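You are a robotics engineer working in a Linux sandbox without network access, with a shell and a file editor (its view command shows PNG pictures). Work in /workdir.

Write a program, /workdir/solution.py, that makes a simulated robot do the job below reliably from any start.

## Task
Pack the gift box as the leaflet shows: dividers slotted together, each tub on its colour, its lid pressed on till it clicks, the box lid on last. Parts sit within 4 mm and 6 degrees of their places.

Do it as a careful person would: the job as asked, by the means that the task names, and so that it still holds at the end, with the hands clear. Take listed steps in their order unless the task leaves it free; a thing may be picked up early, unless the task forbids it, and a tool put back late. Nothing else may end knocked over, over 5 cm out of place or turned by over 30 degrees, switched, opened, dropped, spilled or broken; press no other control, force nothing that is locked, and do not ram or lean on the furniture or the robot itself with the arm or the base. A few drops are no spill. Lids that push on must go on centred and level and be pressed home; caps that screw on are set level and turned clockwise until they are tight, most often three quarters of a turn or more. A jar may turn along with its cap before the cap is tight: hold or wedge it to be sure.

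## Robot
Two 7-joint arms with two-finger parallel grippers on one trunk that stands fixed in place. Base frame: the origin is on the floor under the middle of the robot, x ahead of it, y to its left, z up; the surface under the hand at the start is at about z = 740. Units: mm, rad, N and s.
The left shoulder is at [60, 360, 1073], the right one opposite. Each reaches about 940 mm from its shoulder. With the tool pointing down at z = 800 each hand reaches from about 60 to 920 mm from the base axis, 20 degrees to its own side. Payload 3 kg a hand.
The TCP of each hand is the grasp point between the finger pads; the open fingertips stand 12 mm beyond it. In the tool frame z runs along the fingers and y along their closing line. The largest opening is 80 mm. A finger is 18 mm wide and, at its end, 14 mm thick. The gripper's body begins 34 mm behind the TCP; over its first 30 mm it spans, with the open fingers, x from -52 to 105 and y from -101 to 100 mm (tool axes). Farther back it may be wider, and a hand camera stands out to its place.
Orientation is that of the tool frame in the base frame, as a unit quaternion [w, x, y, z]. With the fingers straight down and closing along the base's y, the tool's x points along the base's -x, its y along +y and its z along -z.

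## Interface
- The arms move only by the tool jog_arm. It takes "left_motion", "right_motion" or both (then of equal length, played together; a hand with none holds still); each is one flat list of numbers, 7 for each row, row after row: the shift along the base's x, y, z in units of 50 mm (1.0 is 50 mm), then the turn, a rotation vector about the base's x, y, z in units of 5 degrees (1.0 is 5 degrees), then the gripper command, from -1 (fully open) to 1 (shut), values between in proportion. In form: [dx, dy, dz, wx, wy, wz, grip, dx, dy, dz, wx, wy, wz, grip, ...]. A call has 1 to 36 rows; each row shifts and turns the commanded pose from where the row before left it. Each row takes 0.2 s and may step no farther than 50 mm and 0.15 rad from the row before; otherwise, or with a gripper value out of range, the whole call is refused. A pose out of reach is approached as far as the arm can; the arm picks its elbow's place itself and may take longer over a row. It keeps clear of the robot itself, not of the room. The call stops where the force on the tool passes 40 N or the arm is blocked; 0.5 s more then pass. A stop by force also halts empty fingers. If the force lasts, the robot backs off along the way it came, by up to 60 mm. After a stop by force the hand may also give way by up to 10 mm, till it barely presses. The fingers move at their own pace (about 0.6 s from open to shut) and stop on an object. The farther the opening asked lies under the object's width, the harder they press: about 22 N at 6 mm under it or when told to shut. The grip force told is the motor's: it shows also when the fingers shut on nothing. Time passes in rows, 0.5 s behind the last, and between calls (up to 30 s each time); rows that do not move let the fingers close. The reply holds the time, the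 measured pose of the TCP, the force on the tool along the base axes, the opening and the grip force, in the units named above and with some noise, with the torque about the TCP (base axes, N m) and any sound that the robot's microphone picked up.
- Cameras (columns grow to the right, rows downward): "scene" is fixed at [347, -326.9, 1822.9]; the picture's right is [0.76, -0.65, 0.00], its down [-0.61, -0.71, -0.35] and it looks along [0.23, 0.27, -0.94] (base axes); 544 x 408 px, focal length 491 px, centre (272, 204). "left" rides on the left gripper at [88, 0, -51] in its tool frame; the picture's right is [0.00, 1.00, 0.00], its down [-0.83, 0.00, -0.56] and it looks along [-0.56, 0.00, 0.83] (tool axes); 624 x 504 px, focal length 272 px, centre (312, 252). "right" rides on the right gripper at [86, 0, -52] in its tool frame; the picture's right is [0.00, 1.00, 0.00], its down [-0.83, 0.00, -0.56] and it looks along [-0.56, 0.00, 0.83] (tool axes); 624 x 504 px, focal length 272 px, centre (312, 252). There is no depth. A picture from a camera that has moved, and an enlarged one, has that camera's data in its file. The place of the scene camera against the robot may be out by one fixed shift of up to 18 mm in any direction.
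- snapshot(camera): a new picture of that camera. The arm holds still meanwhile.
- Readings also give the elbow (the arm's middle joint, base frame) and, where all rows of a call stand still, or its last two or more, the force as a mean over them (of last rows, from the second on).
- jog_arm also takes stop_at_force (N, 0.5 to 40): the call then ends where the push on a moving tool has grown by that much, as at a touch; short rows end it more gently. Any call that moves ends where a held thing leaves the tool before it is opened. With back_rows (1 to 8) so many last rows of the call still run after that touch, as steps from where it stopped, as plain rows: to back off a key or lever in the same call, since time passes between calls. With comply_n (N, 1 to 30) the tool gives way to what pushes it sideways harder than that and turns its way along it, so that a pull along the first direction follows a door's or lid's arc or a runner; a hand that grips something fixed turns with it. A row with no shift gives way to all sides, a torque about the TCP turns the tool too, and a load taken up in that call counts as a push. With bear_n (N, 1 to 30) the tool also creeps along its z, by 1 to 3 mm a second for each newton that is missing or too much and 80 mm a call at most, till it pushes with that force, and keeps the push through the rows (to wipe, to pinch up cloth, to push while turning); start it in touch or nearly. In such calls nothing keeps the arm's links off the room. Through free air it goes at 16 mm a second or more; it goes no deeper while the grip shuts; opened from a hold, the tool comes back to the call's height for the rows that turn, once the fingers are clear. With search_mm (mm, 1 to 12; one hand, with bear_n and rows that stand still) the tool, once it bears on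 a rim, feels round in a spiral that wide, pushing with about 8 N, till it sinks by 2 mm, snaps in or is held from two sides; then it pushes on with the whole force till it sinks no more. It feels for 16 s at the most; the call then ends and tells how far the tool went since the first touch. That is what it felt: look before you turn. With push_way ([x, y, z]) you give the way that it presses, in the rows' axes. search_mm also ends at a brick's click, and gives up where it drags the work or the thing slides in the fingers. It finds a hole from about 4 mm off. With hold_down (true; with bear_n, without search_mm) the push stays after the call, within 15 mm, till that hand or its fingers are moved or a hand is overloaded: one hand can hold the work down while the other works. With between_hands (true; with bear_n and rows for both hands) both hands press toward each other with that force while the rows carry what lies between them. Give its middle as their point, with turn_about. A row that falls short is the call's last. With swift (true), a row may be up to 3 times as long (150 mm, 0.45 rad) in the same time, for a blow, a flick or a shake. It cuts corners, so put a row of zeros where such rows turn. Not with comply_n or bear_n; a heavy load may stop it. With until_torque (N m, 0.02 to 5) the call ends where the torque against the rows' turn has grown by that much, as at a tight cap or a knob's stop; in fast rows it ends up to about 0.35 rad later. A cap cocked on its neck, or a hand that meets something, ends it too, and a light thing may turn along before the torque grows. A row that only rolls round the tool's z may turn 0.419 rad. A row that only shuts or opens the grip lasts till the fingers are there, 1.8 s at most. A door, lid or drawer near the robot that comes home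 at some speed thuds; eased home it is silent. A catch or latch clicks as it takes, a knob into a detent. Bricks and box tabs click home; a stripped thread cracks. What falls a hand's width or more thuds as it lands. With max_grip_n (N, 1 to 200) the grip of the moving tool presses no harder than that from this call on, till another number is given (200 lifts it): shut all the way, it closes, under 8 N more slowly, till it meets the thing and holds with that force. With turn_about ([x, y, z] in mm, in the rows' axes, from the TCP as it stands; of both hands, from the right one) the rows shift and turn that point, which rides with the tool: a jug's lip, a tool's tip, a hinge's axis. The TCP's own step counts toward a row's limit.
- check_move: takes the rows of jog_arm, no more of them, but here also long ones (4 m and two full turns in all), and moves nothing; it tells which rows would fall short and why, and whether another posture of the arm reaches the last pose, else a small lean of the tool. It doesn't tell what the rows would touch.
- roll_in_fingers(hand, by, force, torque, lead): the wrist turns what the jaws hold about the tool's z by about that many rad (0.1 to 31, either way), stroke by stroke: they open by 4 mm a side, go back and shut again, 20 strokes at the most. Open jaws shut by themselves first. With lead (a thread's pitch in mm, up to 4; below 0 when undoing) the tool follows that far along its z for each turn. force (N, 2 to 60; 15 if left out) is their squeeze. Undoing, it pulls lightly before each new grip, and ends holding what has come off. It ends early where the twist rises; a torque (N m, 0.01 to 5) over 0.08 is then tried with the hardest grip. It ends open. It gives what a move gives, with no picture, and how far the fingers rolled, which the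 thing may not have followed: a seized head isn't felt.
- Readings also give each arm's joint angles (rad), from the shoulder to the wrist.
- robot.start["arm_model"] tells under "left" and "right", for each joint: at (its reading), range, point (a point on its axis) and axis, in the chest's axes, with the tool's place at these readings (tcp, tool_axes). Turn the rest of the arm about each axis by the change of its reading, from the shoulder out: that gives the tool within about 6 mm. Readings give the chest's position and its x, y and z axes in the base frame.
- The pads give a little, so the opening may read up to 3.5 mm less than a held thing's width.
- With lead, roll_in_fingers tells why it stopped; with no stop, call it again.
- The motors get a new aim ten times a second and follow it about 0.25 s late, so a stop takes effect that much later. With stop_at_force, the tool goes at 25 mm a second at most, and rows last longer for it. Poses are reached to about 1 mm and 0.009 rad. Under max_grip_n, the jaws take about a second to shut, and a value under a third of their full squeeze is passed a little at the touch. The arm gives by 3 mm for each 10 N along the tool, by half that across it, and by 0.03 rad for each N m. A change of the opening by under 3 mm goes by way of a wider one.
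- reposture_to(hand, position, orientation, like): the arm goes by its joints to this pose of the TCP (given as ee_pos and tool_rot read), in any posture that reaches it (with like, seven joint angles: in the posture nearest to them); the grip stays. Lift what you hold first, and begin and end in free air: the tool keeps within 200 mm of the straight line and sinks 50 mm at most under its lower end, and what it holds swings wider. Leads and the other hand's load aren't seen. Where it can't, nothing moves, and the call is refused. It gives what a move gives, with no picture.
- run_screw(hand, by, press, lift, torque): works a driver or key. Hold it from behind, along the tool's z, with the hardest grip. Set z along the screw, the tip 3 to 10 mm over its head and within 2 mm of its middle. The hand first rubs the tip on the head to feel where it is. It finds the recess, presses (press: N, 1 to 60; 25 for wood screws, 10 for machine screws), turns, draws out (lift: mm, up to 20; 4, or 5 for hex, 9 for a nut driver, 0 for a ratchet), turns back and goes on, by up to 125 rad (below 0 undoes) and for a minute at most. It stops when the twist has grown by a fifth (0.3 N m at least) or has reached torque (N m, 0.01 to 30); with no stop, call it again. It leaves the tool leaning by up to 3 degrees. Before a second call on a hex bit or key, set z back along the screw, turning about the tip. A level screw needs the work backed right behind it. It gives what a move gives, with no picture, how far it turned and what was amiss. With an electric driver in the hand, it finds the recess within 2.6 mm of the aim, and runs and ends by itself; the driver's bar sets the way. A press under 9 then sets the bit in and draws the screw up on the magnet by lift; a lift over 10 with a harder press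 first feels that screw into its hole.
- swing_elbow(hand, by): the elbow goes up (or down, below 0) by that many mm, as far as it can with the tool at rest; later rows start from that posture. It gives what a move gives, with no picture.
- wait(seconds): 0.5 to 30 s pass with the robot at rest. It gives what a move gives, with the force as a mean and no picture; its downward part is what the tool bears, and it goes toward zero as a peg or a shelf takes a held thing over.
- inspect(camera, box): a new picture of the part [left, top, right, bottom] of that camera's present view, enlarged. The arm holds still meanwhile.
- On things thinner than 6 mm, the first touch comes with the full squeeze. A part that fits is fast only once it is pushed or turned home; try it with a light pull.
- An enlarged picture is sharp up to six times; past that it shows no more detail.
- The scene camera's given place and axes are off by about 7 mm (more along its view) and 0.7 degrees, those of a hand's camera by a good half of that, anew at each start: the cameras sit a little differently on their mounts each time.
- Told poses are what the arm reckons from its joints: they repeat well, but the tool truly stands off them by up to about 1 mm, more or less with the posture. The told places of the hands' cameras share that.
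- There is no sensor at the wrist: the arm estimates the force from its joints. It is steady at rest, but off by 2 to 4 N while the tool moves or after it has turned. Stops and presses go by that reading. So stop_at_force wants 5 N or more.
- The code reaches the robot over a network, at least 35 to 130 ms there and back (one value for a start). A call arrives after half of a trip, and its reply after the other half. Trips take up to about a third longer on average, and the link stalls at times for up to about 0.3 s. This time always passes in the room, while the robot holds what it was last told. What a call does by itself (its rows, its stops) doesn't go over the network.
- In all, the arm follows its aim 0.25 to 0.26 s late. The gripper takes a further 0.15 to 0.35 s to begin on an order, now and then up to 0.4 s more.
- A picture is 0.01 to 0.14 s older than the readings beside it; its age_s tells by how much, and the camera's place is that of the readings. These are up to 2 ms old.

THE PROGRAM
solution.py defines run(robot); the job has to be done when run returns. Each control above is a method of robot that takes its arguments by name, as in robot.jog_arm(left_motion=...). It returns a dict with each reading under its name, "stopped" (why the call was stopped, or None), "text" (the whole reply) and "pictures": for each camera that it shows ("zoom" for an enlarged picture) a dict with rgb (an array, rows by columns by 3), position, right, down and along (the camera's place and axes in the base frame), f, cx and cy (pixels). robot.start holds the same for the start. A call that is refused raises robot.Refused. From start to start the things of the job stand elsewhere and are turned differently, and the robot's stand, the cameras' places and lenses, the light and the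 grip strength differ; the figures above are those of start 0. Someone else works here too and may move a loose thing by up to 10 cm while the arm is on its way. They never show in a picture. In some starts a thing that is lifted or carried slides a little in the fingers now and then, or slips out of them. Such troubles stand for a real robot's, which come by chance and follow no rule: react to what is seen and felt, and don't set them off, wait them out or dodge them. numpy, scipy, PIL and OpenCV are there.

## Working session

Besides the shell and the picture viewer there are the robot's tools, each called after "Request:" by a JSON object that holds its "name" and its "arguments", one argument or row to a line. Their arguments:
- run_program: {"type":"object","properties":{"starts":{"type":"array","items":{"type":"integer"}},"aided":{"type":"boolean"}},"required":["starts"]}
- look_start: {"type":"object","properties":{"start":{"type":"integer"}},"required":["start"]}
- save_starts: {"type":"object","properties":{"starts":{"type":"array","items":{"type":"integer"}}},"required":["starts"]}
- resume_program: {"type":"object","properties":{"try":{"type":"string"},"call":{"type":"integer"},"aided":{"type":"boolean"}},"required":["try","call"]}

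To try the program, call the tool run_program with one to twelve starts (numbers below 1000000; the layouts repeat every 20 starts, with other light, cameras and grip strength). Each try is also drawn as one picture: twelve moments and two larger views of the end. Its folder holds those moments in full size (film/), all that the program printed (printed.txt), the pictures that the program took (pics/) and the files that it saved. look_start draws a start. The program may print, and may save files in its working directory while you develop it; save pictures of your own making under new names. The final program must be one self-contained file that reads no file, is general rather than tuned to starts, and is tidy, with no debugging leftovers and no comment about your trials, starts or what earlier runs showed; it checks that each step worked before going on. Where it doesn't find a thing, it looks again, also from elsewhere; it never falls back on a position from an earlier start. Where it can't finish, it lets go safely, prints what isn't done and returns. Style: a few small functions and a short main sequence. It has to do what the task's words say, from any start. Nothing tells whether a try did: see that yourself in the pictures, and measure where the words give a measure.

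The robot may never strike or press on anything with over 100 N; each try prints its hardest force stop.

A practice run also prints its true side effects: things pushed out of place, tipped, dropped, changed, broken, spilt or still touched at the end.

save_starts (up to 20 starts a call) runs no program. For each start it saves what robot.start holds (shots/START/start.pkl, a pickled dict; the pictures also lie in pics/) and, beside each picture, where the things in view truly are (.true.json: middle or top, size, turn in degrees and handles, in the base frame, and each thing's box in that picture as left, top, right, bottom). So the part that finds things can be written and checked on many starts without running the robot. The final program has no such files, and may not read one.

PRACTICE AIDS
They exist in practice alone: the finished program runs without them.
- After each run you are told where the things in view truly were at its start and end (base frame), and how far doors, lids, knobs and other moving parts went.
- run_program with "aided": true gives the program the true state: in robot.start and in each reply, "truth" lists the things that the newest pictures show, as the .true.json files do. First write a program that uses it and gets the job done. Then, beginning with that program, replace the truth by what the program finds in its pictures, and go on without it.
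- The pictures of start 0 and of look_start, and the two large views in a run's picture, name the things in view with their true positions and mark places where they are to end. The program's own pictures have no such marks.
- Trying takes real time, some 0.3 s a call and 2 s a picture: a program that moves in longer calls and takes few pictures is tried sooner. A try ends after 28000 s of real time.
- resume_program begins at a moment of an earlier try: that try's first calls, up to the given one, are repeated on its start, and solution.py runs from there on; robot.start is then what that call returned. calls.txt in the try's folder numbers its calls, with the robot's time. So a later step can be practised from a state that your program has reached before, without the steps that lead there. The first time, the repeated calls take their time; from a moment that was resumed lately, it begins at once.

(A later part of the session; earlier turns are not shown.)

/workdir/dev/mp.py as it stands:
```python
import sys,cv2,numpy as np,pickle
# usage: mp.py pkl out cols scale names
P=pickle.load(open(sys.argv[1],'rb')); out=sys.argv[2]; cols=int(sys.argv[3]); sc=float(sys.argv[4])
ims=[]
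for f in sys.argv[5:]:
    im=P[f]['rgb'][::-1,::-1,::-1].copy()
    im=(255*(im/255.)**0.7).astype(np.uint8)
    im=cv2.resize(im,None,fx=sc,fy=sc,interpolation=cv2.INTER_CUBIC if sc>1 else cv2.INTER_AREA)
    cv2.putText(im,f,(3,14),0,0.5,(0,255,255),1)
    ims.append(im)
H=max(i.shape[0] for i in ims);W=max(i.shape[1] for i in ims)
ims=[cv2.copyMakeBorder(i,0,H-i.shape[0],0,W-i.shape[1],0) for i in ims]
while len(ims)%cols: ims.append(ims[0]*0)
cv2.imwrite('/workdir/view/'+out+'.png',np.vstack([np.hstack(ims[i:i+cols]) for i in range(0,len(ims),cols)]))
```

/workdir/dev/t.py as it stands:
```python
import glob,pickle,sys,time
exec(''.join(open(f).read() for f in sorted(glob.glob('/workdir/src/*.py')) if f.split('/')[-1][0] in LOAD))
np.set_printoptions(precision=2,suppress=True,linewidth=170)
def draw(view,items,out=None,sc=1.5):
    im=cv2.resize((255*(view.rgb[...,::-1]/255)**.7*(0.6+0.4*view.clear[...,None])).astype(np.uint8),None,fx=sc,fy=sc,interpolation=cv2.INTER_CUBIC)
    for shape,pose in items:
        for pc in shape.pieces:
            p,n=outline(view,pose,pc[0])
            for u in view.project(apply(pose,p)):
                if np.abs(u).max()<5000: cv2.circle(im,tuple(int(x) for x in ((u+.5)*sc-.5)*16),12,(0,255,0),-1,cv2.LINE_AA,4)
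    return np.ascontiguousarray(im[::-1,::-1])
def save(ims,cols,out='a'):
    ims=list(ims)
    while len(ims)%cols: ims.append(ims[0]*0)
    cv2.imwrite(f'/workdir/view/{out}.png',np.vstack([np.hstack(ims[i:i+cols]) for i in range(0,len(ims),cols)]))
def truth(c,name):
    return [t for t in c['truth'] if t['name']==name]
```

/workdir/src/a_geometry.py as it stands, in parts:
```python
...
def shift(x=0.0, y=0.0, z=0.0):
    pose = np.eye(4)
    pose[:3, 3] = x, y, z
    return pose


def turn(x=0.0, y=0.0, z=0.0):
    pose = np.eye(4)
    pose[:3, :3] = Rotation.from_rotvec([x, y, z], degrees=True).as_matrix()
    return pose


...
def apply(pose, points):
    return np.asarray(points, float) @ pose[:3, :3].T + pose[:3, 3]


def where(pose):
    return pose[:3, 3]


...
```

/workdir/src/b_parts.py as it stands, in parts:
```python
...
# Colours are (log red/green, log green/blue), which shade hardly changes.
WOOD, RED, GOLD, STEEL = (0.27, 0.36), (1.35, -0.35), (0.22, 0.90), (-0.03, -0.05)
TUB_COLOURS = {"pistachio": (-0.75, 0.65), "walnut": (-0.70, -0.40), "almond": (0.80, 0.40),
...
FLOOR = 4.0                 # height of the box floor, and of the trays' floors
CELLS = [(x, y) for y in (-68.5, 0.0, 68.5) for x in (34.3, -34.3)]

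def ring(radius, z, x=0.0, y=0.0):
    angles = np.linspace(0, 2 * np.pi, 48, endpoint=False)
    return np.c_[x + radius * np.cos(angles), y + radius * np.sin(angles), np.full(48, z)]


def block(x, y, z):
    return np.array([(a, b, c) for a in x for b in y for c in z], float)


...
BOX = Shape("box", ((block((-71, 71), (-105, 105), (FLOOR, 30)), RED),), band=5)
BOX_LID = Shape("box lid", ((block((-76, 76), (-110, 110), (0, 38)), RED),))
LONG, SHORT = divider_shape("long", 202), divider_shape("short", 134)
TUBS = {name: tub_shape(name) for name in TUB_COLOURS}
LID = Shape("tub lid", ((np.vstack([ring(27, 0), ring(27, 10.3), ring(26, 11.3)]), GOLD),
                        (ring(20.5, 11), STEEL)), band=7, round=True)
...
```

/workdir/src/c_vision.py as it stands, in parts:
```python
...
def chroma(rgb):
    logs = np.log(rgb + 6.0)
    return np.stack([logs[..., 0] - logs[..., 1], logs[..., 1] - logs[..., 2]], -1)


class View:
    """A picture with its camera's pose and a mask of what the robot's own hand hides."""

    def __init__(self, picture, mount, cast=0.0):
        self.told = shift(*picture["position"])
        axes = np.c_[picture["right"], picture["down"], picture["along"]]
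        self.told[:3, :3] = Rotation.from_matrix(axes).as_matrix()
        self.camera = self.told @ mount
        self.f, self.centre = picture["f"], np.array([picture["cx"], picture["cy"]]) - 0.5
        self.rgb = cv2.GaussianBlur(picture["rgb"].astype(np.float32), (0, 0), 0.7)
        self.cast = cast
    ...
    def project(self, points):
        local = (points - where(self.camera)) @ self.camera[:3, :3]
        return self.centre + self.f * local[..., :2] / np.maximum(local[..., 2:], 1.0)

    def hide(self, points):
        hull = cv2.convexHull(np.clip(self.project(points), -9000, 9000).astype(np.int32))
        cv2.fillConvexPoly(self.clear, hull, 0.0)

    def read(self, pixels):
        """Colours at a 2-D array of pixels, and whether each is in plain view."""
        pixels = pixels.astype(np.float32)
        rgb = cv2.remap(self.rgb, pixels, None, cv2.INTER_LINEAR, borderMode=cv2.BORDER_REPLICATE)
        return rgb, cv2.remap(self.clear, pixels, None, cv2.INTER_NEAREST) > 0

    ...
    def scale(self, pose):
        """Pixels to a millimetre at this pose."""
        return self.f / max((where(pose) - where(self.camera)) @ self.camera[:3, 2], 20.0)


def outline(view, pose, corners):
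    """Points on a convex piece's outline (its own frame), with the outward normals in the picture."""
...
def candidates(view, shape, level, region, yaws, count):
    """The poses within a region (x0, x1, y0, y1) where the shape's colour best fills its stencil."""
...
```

View /workdir/view/a.png

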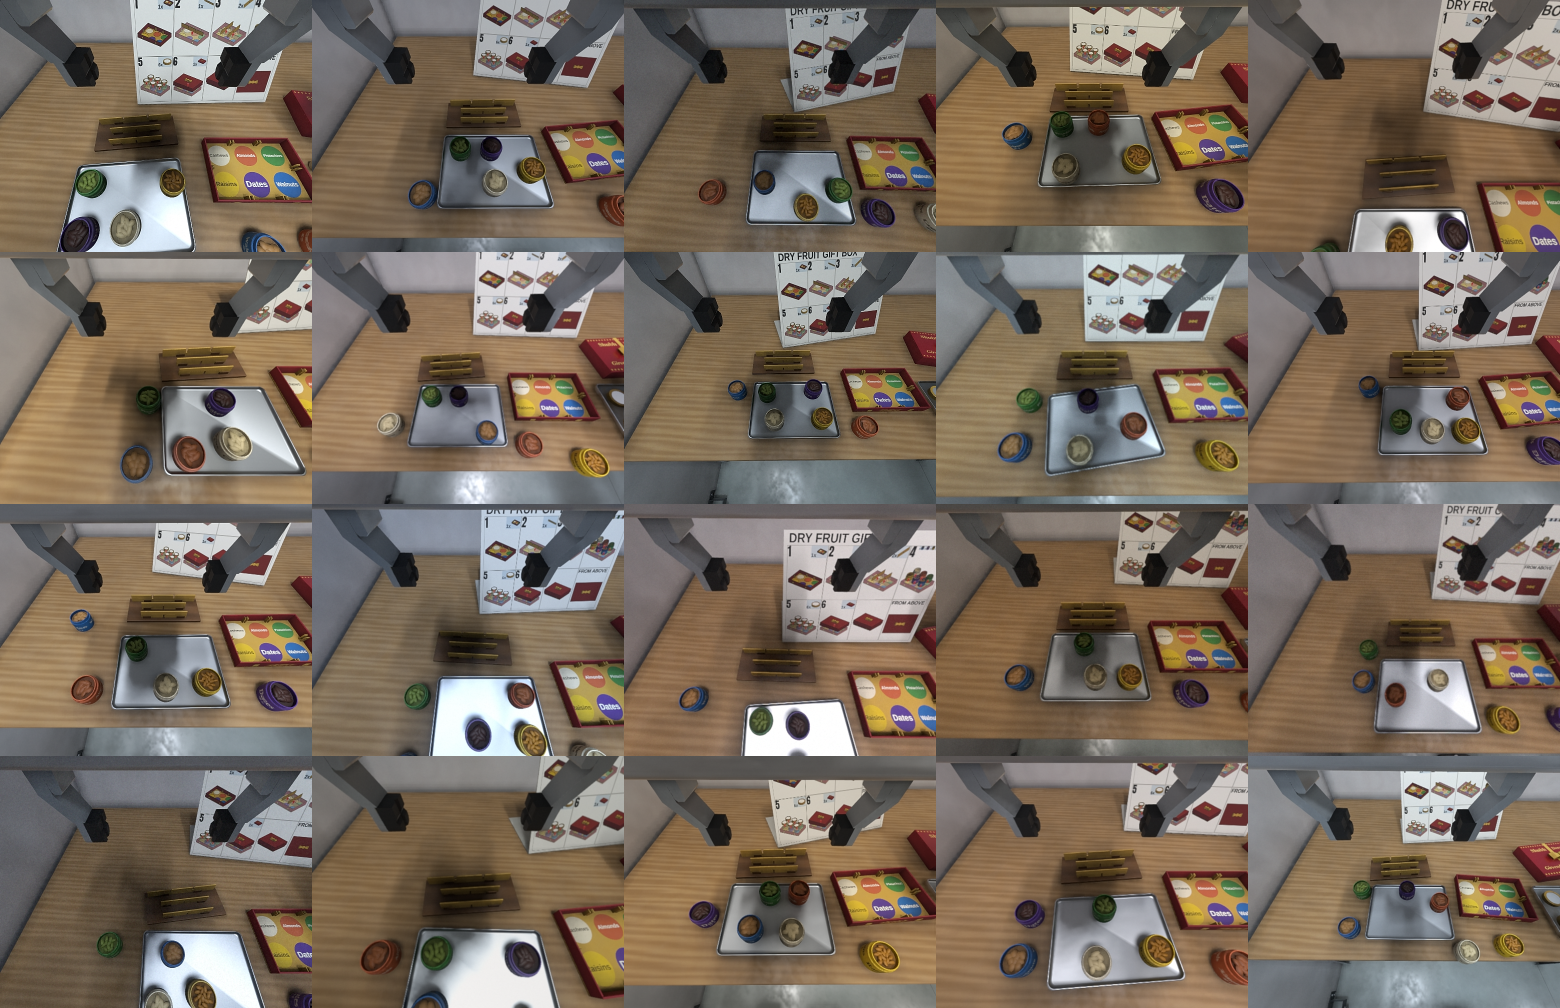

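```bash
cd /workdir && cat > dev/t4.py <<'E'
LOAD='abc'; exec(open('/workdir/dev/t.py').read())
P=pickle.load(open('dev/data.pkl','rb')); M=pickle.load(open('dev/mounts.pkl','rb'))
def tool(c):
    h=c['hand']; q=c['read'][h+'_tool_rot']; T=shift(*c['read'][h+'_ee_pos']); T[:3,:3]=Rotation.from_quat([*q[1:],q[0]]).as_matrix(); return T,c['read'][h+'_gripper_width']
def fingers(w):
    for s in(-1,1):
        yield block((-9,9),(s*w/2,s*(w/2+14)),(-8,12))
        yield np.vstack([block((-10,10),(s*(w/2+3),s*(w/2+16)),(-4,)),block((-16,16),(s*(w/2+20),s*(w/2+46)),(-45,))])
ims=[]
for k in ['sl_0','rack_hover_1','lid_2','sr_3','rack_hover_3','lid_0']:
    c=P[k]; v=View(c,M[int(k[-1]),c['hand']]); T,w=tool(c)
    print(k,w,c['f'],apply(np.linalg.inv(T),where(v.camera)))
    for f in fingers(w): v.hide(apply(T,f))
    im=draw(v,[],sc=1)
    cs,_=cv2.findContours((v.clear[::-1,::-1]==0).astype(np.uint8),cv2.RETR_LIST,cv2.CHAIN_APPROX_NONE)
    cv2.drawContours(im,cs,-1,(0,255,0),1)
    ims.append(im[:220])
save(ims,2)
E
python dev/t4.py
```

```text
sl_0 79.9 271.9 [ 76.28   0.17 -46.42]
rack_hover_1 20.3 271.9 [ 83.47   1.53 -49.59]
lid_2 63.9 271.9 [ 90.93  -0.09 -58.89]
sr_3 80.0 271.9 [ 84.07   1.08 -49.68]
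rack_hover_3 19.6 271.9 [ 84.62  -1.82 -52.88]
lid_0 63.9 271.9 [ 91.97   2.38 -62.39]
```

View /workdir/view/a.png

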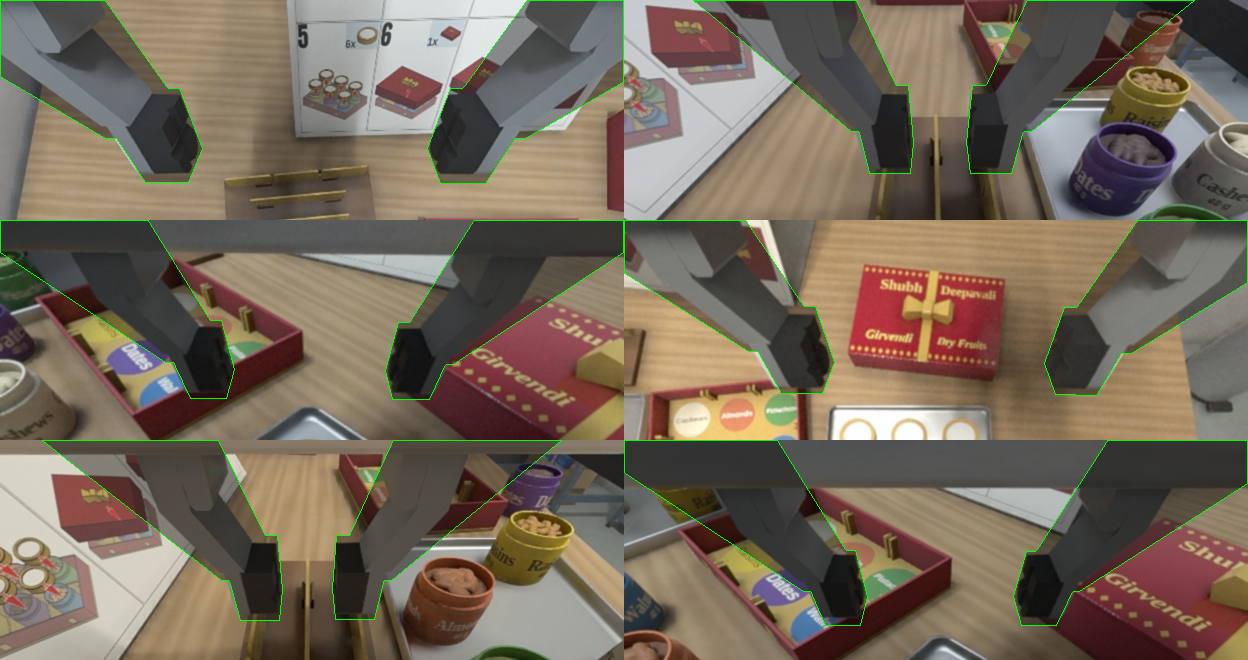

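```bash
cd /workdir && python - <<'E'
import re
s=open('src/c_vision.py').read()
s=s.replace('''class View:
    """A picture with its camera's pose and a mask of what the robot's own hand hides."""
''','''def colour_cast(rgb):
    """How far the camera's colours are off, judged by the wooden table."""
    colours, wood = chroma(cv2.blur(rgb.astype(np.float32), (5, 5)))[::4, ::4].reshape(-1, 2), WOOD
    for width in (0.2, 0.12, 0.12):
        wood = np.median(colours[np.linalg.norm(colours - wood, axis=1) < width], axis=0)
    return np.nan_to_num(wood - WOOD)


def hand_pieces(opening):
    """The fingers and the hand's body as convex pieces in the tool frame."""
    pieces = [block((-34, 34), (-101, 101), (-50, -33))]
    for side in (-1, 1):
        pad, back, knee, root = side * (opening / 2 + np.array([0, 15, 20, 37]))
        pieces.append(block((-9, 9), (pad, back), (-8, 12)))
        pieces.append(np.vstack([block((-10, 10), (pad, back), (-4,)), block((-16, 16), (knee, root), (-45,))]))
    return pieces


class View:
    """A picture with its camera's pose and a mask of what the robot's own hand hides."""
''')
open('src/c_vision.py','w').write(s)
s=open('src/b_parts.py').read()
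s=s.replace("WOOD, RED, GOLD, STEEL = (0.27, 0.36)","WOOD, RED, GOLD, STEEL = (0.22, 0.32)")
s=s.replace("CELLS = [(x, y) for y in (-68.5, 0.0, 68.5) for x in (34.3, -34.3)]","CELLS = [(x, y) for y in (-68.0, 0.0, 68.0) for x in (34.0, -34.0)]")
open('src/b_parts.py','w').write(s)
E
cat >> dev/t.py <<'E'
def tool(c,h=None):
    h=h or c['hand']; q=c['read'][h+'_tool_rot']; T=shift(*c['read'][h+'_ee_pos']); T[:3,:3]=Rotation.from_quat([*q[1:],q[0]]).as_matrix(); return T,c['read'][h+'_gripper_width']
def mkview(c,m,cast):
    v=View(c,m,cast); T,w=tool(c)
    for f in hand_pieces(w): v.hide(apply(T,f))
    return v
def tshape(t):
    n=t['name']
    if n.endswith(' tub'): return TUBS[n.split()[0]],shift(*t['centre'][:2],t['foot_top_z'][0])
    if n=='tub lid': return LID,shift(*t['centre'][:2],t['foot_top_z'][0])
    sh={'gift box':BOX,'gift box lid':BOX_LID,'long divider':LONG,'short divider':SHORT}[n]
    return sh,shift(*t['centre'][:2],t['foot_top_z'][0])@turn(z=t['yaw']+(90 if 'box' in n else 0))
E
cat > dev/t5.py <<'E'
LOAD='abc'; exec(open('/workdir/dev/t.py').read())
P=pickle.load(open('dev/data.pkl','rb')); M=pickle.load(open('dev/mounts.pkl','rb'))
from collections import defaultdict
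C=defaultdict(list)
order=['pistachio','walnut','almond','date','cashew','raisin']
for k,c in P.items():
    s=int(k[-1]);h=c['hand']; cast=colour_cast(P[f's{h[0]}_{s}']['rgb']); v=mkview(c,M[s,h],cast)
    for t in c['truth']:
        sh,p=tshape(t)
        pts,n=outline(v,p,sh.points)
        px=v.project(apply(p,pts))-n*max(2,2*v.scale(p))
        rgb,seen=v.read(px[None])
        if seen.mean()>.8 and v.scale(p)>.6: C[sh.name].append(np.r_[np.median((chroma(rgb)-cast)[seen],0),np.median(rgb[seen].mean(1))])
        if sh is BOX and 'box' in k:
            for n_,cc in zip(order,CELLS):
                col,seen=v.colours(apply(p,ring(20,4,*cc))[None]); C['spot '+n_].append(np.r_[np.median(col[0],0),0])
            col,seen=v.colours(apply(p,ring(5,4,0,34))[None]); C['floor'].append(np.r_[np.median(col[0],0),0])
for n,a in sorted(C.items()): print(n,len(a),np.median(a,0),np.percentile(a,10,0),np.percentile(a,90,0))
E
python dev/t5.py
```

```text
Traceback (most recent call last):
  File "/workdir/dev/t5.py", line 9, in <module>
    sh,p=tshape(t)
         ~~~~~~^^^
  File "<string>", line 28, in tshape
KeyError: 'card holder'
```

```bash
cd /workdir && python - <<'E'
s=open('dev/t.py').read()
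s=s.replace("'short divider':SHORT}[n]\n","'short divider':SHORT}.get(n)\n")
open('dev/t.py','w').write(s)
s=open('dev/t5.py').read()
s=s.replace("sh,p=tshape(t)\n","sh,p=tshape(t)\n        if sh is None: continue\n")
open('dev/t5.py','w').write(s)
E
python dev/t5.py
```

```text
almond tub 25 [ 0.58  0.36 38.37] [ 0.52  0.26 25.59] [ 0.65  0.41 51.67]
box 30 [ 0.88 -0.04 43.66] [ 0.81 -0.07 30.7 ] [ 0.91  0.01 55.75]
box lid 8 [ 0.89  0.03 50.78] [ 0.79 -0.04 43.52] [ 1.02  0.1  60.81]
cashew tub 19 [ 0.07  0.15 72.31] [ 0.04  0.12 44.6 ] [  0.11   0.25 134.19]
date tub 22 [ 0.28 -0.4  34.01] [ 0.16 -0.56 21.29] [ 0.32 -0.31 44.84]
floor 24 [0.23 0.66 0.  ] [0.22 0.62 0.  ] [0.25 0.7  0.  ]
long divider 13 [ 0.25  0.67 45.09] [ 0.25  0.63 34.03] [ 0.27  0.71 72.14]
pistachio tub 18 [-0.4   0.48 28.78] [-0.45  0.36 19.2 ] [-0.26  0.54 49.68]
raisin tub 26 [ 0.18  0.88 46.27] [ 0.15  0.58 36.73] [ 0.22  1.01 76.98]
short divider 30 [ 0.26  0.64 41.35] [ 0.23  0.58 24.28] [ 0.28  0.73 63.04]
spot almond 24 [0.63 0.35 0.  ] [0.61 0.32 0.  ] [0.67 0.37 0.  ]
spot cashew 24 [0.05 0.13 0.  ] [0.05 0.12 0.  ] [0.06 0.14 0.  ]
spot date 24 [ 0.27 -0.63  0.  ] [ 0.23 -0.65  0.  ] [ 0.3  -0.57  0.  ]
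spot pistachio 24 [-0.47  0.57  0.  ] [-0.49  0.52  0.  ] [-0.44  0.58  0.  ]
spot raisin 24 [0.17 0.99 0.  ] [0.16 0.94 0.  ] [0.18 1.06 0.  ]
spot walnut 24 [-0.54 -0.4   0.  ] [-0.58 -0.42  0.  ] [-0.49 -0.39  0.  ]
tub lid 98 [  0.17   0.43 118.99] [ 0.12  0.27 67.78] [  0.21   0.61 153.69]
walnut tub 11 [-0.19 -0.23 41.12] [-0.23 -0.31 27.77] [-0.1  -0.18 50.  ]
```

```bash
cd /workdir && python - <<'E'
import pickle
for f in ['dev/mech2.pkl','runs/007_start0/mech.pkl','runs/006_start0/mech.pkl']:
    P=pickle.load(open(f,'rb')); print(f,list(P))
E
python dev/mp.py dev/data.pkl a 2 1 sr_0 sr_2 ; python dev/mp.py dev/mech2.pkl b 3 0.8 l1_hover l1_held l1_over l1_on l1_done full
```

```text
dev/mech2.pkl ['full', 'full_left', 'bl_high', 'bl_hover', 'bl_grip', 'bl_held', 'bl_over', 'bl_obs', 'bl_obs2', 'bl_on', 'bl_done', 'bl_done2', 'date_hover', 'date_held', 'date_over', 'date_done', 'cashew_hover', 'cashew_held', 'cashew_over', 'cashew_done', 'raisin_hover', 'raisin_held', 'raisin_over', 'raisin_done', 'l0_hover', 'l0_held', 'l0_high', 'l0_over', 'l0_on', 'l0_done', 'l1_hover', 'l1_held', 'l1_high', 'l1_over', 'l1_on', 'l1_done', 'l2_hover', 'l2_held', 'l2_high', 'l2_over', 'l2_on', 'l2_rel', 'l2_done', 'l3_hover', 'l3_held', 'l3_high', 'l3_over', 'l3_on', 'l3_rel', 'l3_done', 'l4_hover', 'l4_held', 'l4_high', 'l4_over', 'l4_on', 'l4_done', 'l5_hover', 'l5_held', 'l5_high', 'l5_over', 'l5_on', 'l5_done']
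runs/007_start0/mech.pkl ['pist_hover', 'pist_held', 'pist_over', 'pist_done', 'walnut_hover', 'walnut_held', 'walnut_over', 'walnut_done', 'almond_hover', 'almond_held', 'almond_over', 'almond_done', 'date_hover', 'date_held', 'date_over', 'date_done', 'cashew_hover', 'cashew_held', 'cashew_over', 'cashew_done', 'raisin_hover', 'raisin_held', 'raisin_over', 'raisin_done', 'l0_hover', 'l0_held', 'l0_high', 'l0_over', 'l0_on', 'l0_done', 'l1_hover', 'l1_held', 'l1_high', 'l1_over', 'l1_on', 'l1_done', 'l2_hover', 'l2_held', 'l2_high', 'l2_over', 'l2_on', 'l2_rel', 'l2_done', 'l3_hover', 'l3_held', 'l3_high', 'l3_over', 'l3_on', 'l3_rel', 'l3_done', 'l4_hover', 'l4_held', 'l4_high', 'l4_over', 'l4_on', 'l4_done', 'l5_hover', 'l5_held', 'l5_high', 'l5_over', 'l5_on', 'l5_done']
runs/006_start0/mech.pkl ['hand_side', 'hand_front', 'long_hover', 'long_held', 'long_over', 'long_obs', 'long_in', 's1_hover', 's1_held', 's1_over', 's1_obs', 's1_in', 's2_hover', 's2_held', 's2_over', 's2_obs', 's2_in', 'divs']
```

View /workdir/view/a.png

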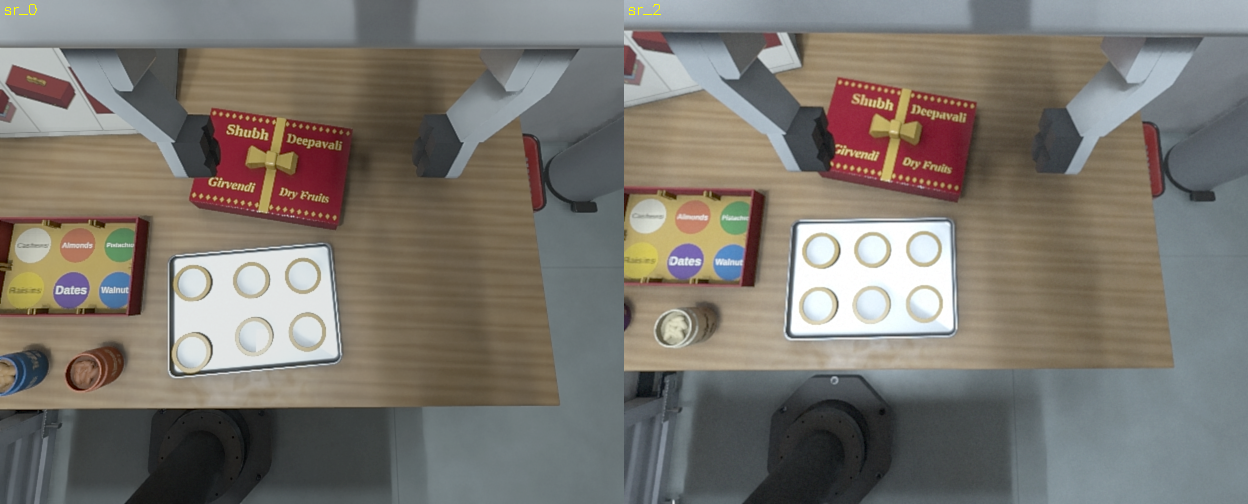

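View /workdir/view/b.png

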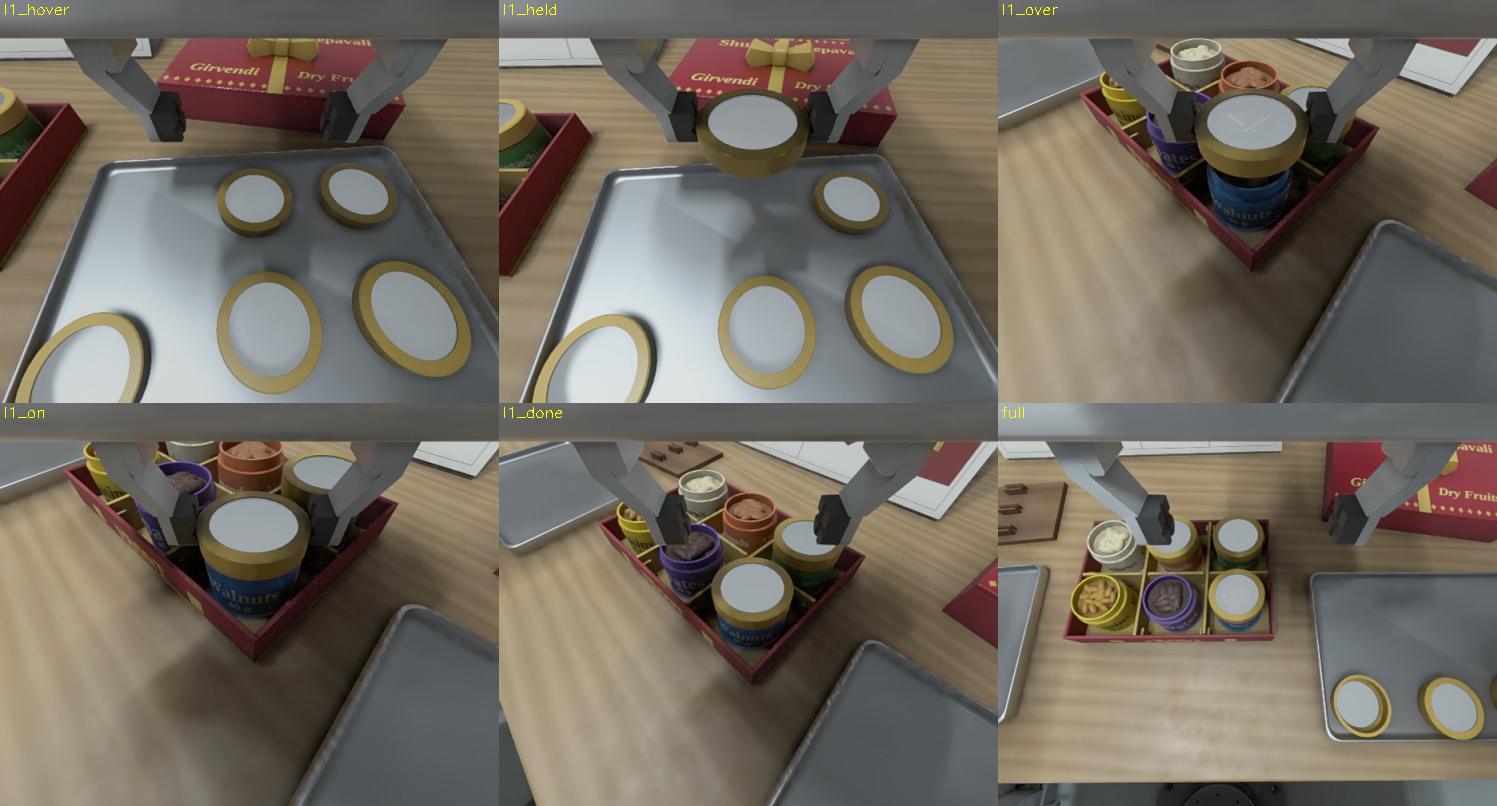

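```bash
cd /workdir && python - <<'E'
s=open('src/b_parts.py').read()
a=s.index('WOOD, RED'); b=s.index('FLOOR = ')
s=s[:a]+'''WOOD, RED, GOLD, STEEL = (0.22, 0.32), (0.90, 0.0), (0.24, 0.68), (0.0, 0.0)
TUB_COLOURS = {"pistachio": (-0.43, 0.52), "walnut": (-0.38, -0.33), "almond": (0.62, 0.37),
               "date": (0.28, -0.50), "cashew": (0.06, 0.14), "raisin": (0.18, 0.98)}
'''+s[b:]
open('src/b_parts.py','w').write(s)
E
cat > dev/t6.py <<'E'
LOAD='abc'; exec(open('/workdir/dev/t.py').read())
P=pickle.load(open('dev/data.pkl','rb')); M=pickle.load(open('dev/mounts.pkl','rb'))
ims=[]
for s in range(4):
  cast=colour_cast(P[f'sl_{s}']['rgb'])
  for k in ['sl','cashew','raisin','almond']:
    c=P[f'{k}_{s}']; v=mkview(c,M[s,'left'],cast); items=[]
    for n,sh in TUBS.items():
        if k!='sl' and n!=k: continue
        t=truth(P[f'sl_{s}'],n+' tub') or truth(c,n+' tub')
        tp=where(tshape(t[0])[1]) if t else np.zeros(3)
        t0=time.time()
        cs=candidates(v,sh,742,(280,850,-280,620),[0],4); out=[]
        for p0 in cs:
            p,m=fit(v,sh,p0,[10,10,3,0,0,0],10); out.append((round(m,2),where(p)-tp,p,np.linalg.norm((where(p0)-tp)[:2]).round()))
        print(s,k,n,*[f'| {o[0]} {o[1].round(1) if np.linalg.norm(o[1])<20 else "far"} {o[3]}' for o in out],round(time.time()-t0,2))
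        items.append((sh,max(out,key=lambda o:o[0])[2]))
    if k=='sl': ims.append(draw(v,items,sc=1.25))
save(ims,2)
E
python dev/t6.py
```

```text
0 sl pistachio | 0.26 far 417.0 | 0.93 [ 0.6  0.1 -3.4] 1.0 | 0.54 far 437.0 | 0.19 far 397.0 0.11
0 sl walnut | 0.3 far 149.0 | 0.9 [-0.3 -2.  -0.7] 5.0 | 0.5 far 135.0 | 0.13 far 37.0 0.11
0 sl almond | 0.43 [3.6 8.3 1.7] 9.0 | 0.18 far 187.0 | 0.67 [ 0.2 -1.5  2.1] 11.0 | 0.15 far 204.0 0.11
0 sl date | 0.25 far 354.0 | 0.84 [-0.4  0.9 -3.4] 3.0 | 0.53 far 373.0 | 0.51 far 334.0 0.11
0 sl cashew | 0.48 far 244.0 | 0.18 far 331.0 | 0.87 [ 0.  -0.5 -2.3] 0.0 | 0.54 far 259.0 0.11
0 sl raisin | 0.3 far 118.0 | 0.23 far 130.0 | 0.22 far 129.0 | 0.54 far 98.0 0.11
0 cashew cashew | 0.15 far 118.0 | 0.12 far 318.0 | 0.17 far 340.0 | 0.15 far 320.0 0.11
0 raisin raisin | 0.7 [0.6 0.1 0.8] 4.0 | 0.19 far 122.0 | 0.11 far 90.0 | 0.14 far 131.0 0.11
0 almond almond | 0.84 [0.2 0.  1.4] 2.0 | 0.11 far 159.0 | 0.11 far 157.0 | 0.18 far 140.0 0.11
1 sl pistachio | 0.89 [ 0.6  0.4 -2.8] 2.0 | 0.25 far 388.0 | 0.39 far 408.0 | 0.42 far 369.0 0.11
1 sl walnut | 0.31 far 478.0 | 0.86 [ 0.4 -0.6  1.2] 1.0 | 0.38 far 458.0 | 0.17 far 42.0 0.11
1 sl almond | 0.59 [2.3 1.8 0.6] 2.0 | 0.13 far 166.0 | 0.34 [4.3 8.2 2.5] 19.0 | 0.21 far 177.0 0.11
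1 sl date | 0.4 far 253.0 | 0.99 [ 0.6 -0.  -1.4] 3.0 | 0.45 far 274.0 | 0.42 far 234.0 0.11
1 sl cashew | 0.32 far 217.0 | 0.13 far 413.0 | 0.84 [ 0.4 -0.1 -1.9] 2.0 | 0.45 far 199.0 0.11
1 sl raisin | 0.25 far 113.0 | 0.47 far 93.0 | 0.26 far 122.0 | 0.25 far 117.0 0.1
1 cashew cashew | 0.08 far 39.0 | 0.15 far 24.0 | 0.07 far 42.0 | 0.12 far 55.0 0.11
1 raisin raisin | 0.8 [-0.1 -0.3 -0.1] 5.0 | 0.23 far 114.0 | 0.09 far 90.0 | 0.07 far 206.0 0.11
1 almond almond | 0.86 [-0.5  0.2  1.2] 1.0 | 0.13 [-2.8 13.4  1.9] 19.0 | 0.21 far 140.0 | 0.17 far 20.0 0.11
2 sl pistachio | 0.31 far 245.0 | 0.83 [ 1.2 -2.  -3.6] 4.0 | 0.44 far 264.0 | 0.23 far 228.0 0.11
2 sl walnut | 0.21 far 401.0 | 0.41 far 380.0 | 0.76 [1.6 0.4 0.4] 2.0 | 0.02 far 516.0 0.11
2 sl almond | 0.66 [ 2.  -4.4  1. ] 4.0 | 0.26 far 470.0 | 0.13 [  7.  -15.5   2.3] 24.0 | 0.54 far 490.0 0.11
2 sl date | 0.87 [-0.  -1.7 -1. ] 4.0 | 0.43 far 113.0 | 0.44 far 127.0 | 0.13 far 36.0 0.11
2 sl cashew | 0.67 [ 0.1 -2.7  1.8] 8.0 | 0.32 far 187.0 | 0.22 far 423.0 | 0.32 [4.5 6.4 2.6] 13.0 0.11
2 sl raisin | 0.28 far 194.0 | 0.46 far 177.0 | 0.14 far 206.0 | 0.22 far 212.0 0.11
2 cashew cashew | 0.89 [-0.3  0.9  1. ] 3.0 | 0.11 far 166.0 | 0.13 far 148.0 | 0.06 far 342.0 0.12
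2 raisin raisin | 0.61 [ 0.6  0.2 -2.7] 3.0 | 0.36 far 195.0 | 0.21 far 194.0 | 0.05 far 262.0 0.12
2 almond almond | 0.64 [-0.3  0.7  1.1] 4.0 | 0.16 [  4.5 -15.3   1.6] 17.0 | 0.16 far 23.0 | 0.15 [ 1.7 19.3  2.6] 23.0 0.12
3 sl pistachio | 0.78 [ 2.4  0.1 -3.8] 3.0 | 0.24 far 386.0 | 0.45 far 406.0 | 0.19 far 366.0 0.11
3 sl walnut | 0.15 far 498.0 | 0.86 [0.4 0.1 2.1] 2.0 | 0.41 far 479.0 | 0.02 far 581.0 0.11
3 sl almond | 0.89 [ 2.5 -0.8 -4.1] 4.0 | 0.29 far 238.0 | 0.08 far 220.0 | 0.12 [-8.5 -5.9 -1.9] 17.0 0.11
3 sl date | 0.67 [0.7 0.2 0.3] 3.0 | 0.43 far 99.0 | 0.45 far 105.0 | 0.18 [ 2.9 16.4  1.8] 17.0 0.11
3 sl cashew | 0.46 far 255.0 | 0.75 [ 0.5  0.2 -1.2] 0.0 | 0.27 far 274.0 | 0.16 far 254.0 0.11
3 sl raisin | 0.23 far 116.0 | 0.75 [ 0.9 -2.4 -2.4] 2.0 | 0.16 far 123.0 | 0.46 far 96.0 0.11
3 cashew cashew | 0.13 far 66.0 | 0.28 far 32.0 | 0.28 [-6.   8.9 -2.5] 13.0 | 0.18 far 86.0 0.11
3 raisin raisin | 0.76 [ 1.1 -1.6 -3.3] 6.0 | 0.24 far 118.0 | 0.08 far 91.0 | 0.24 far 223.0 0.12
3 almond almond | 0.76 [0.3 0.2 0.7] 2.0 | 0.19 [-10.9  -4.5  -1.7] 18.0 | 0.32 far 22.0 | 0.1 [-5.3 16.2 -1.5] 20.0 0.11
```

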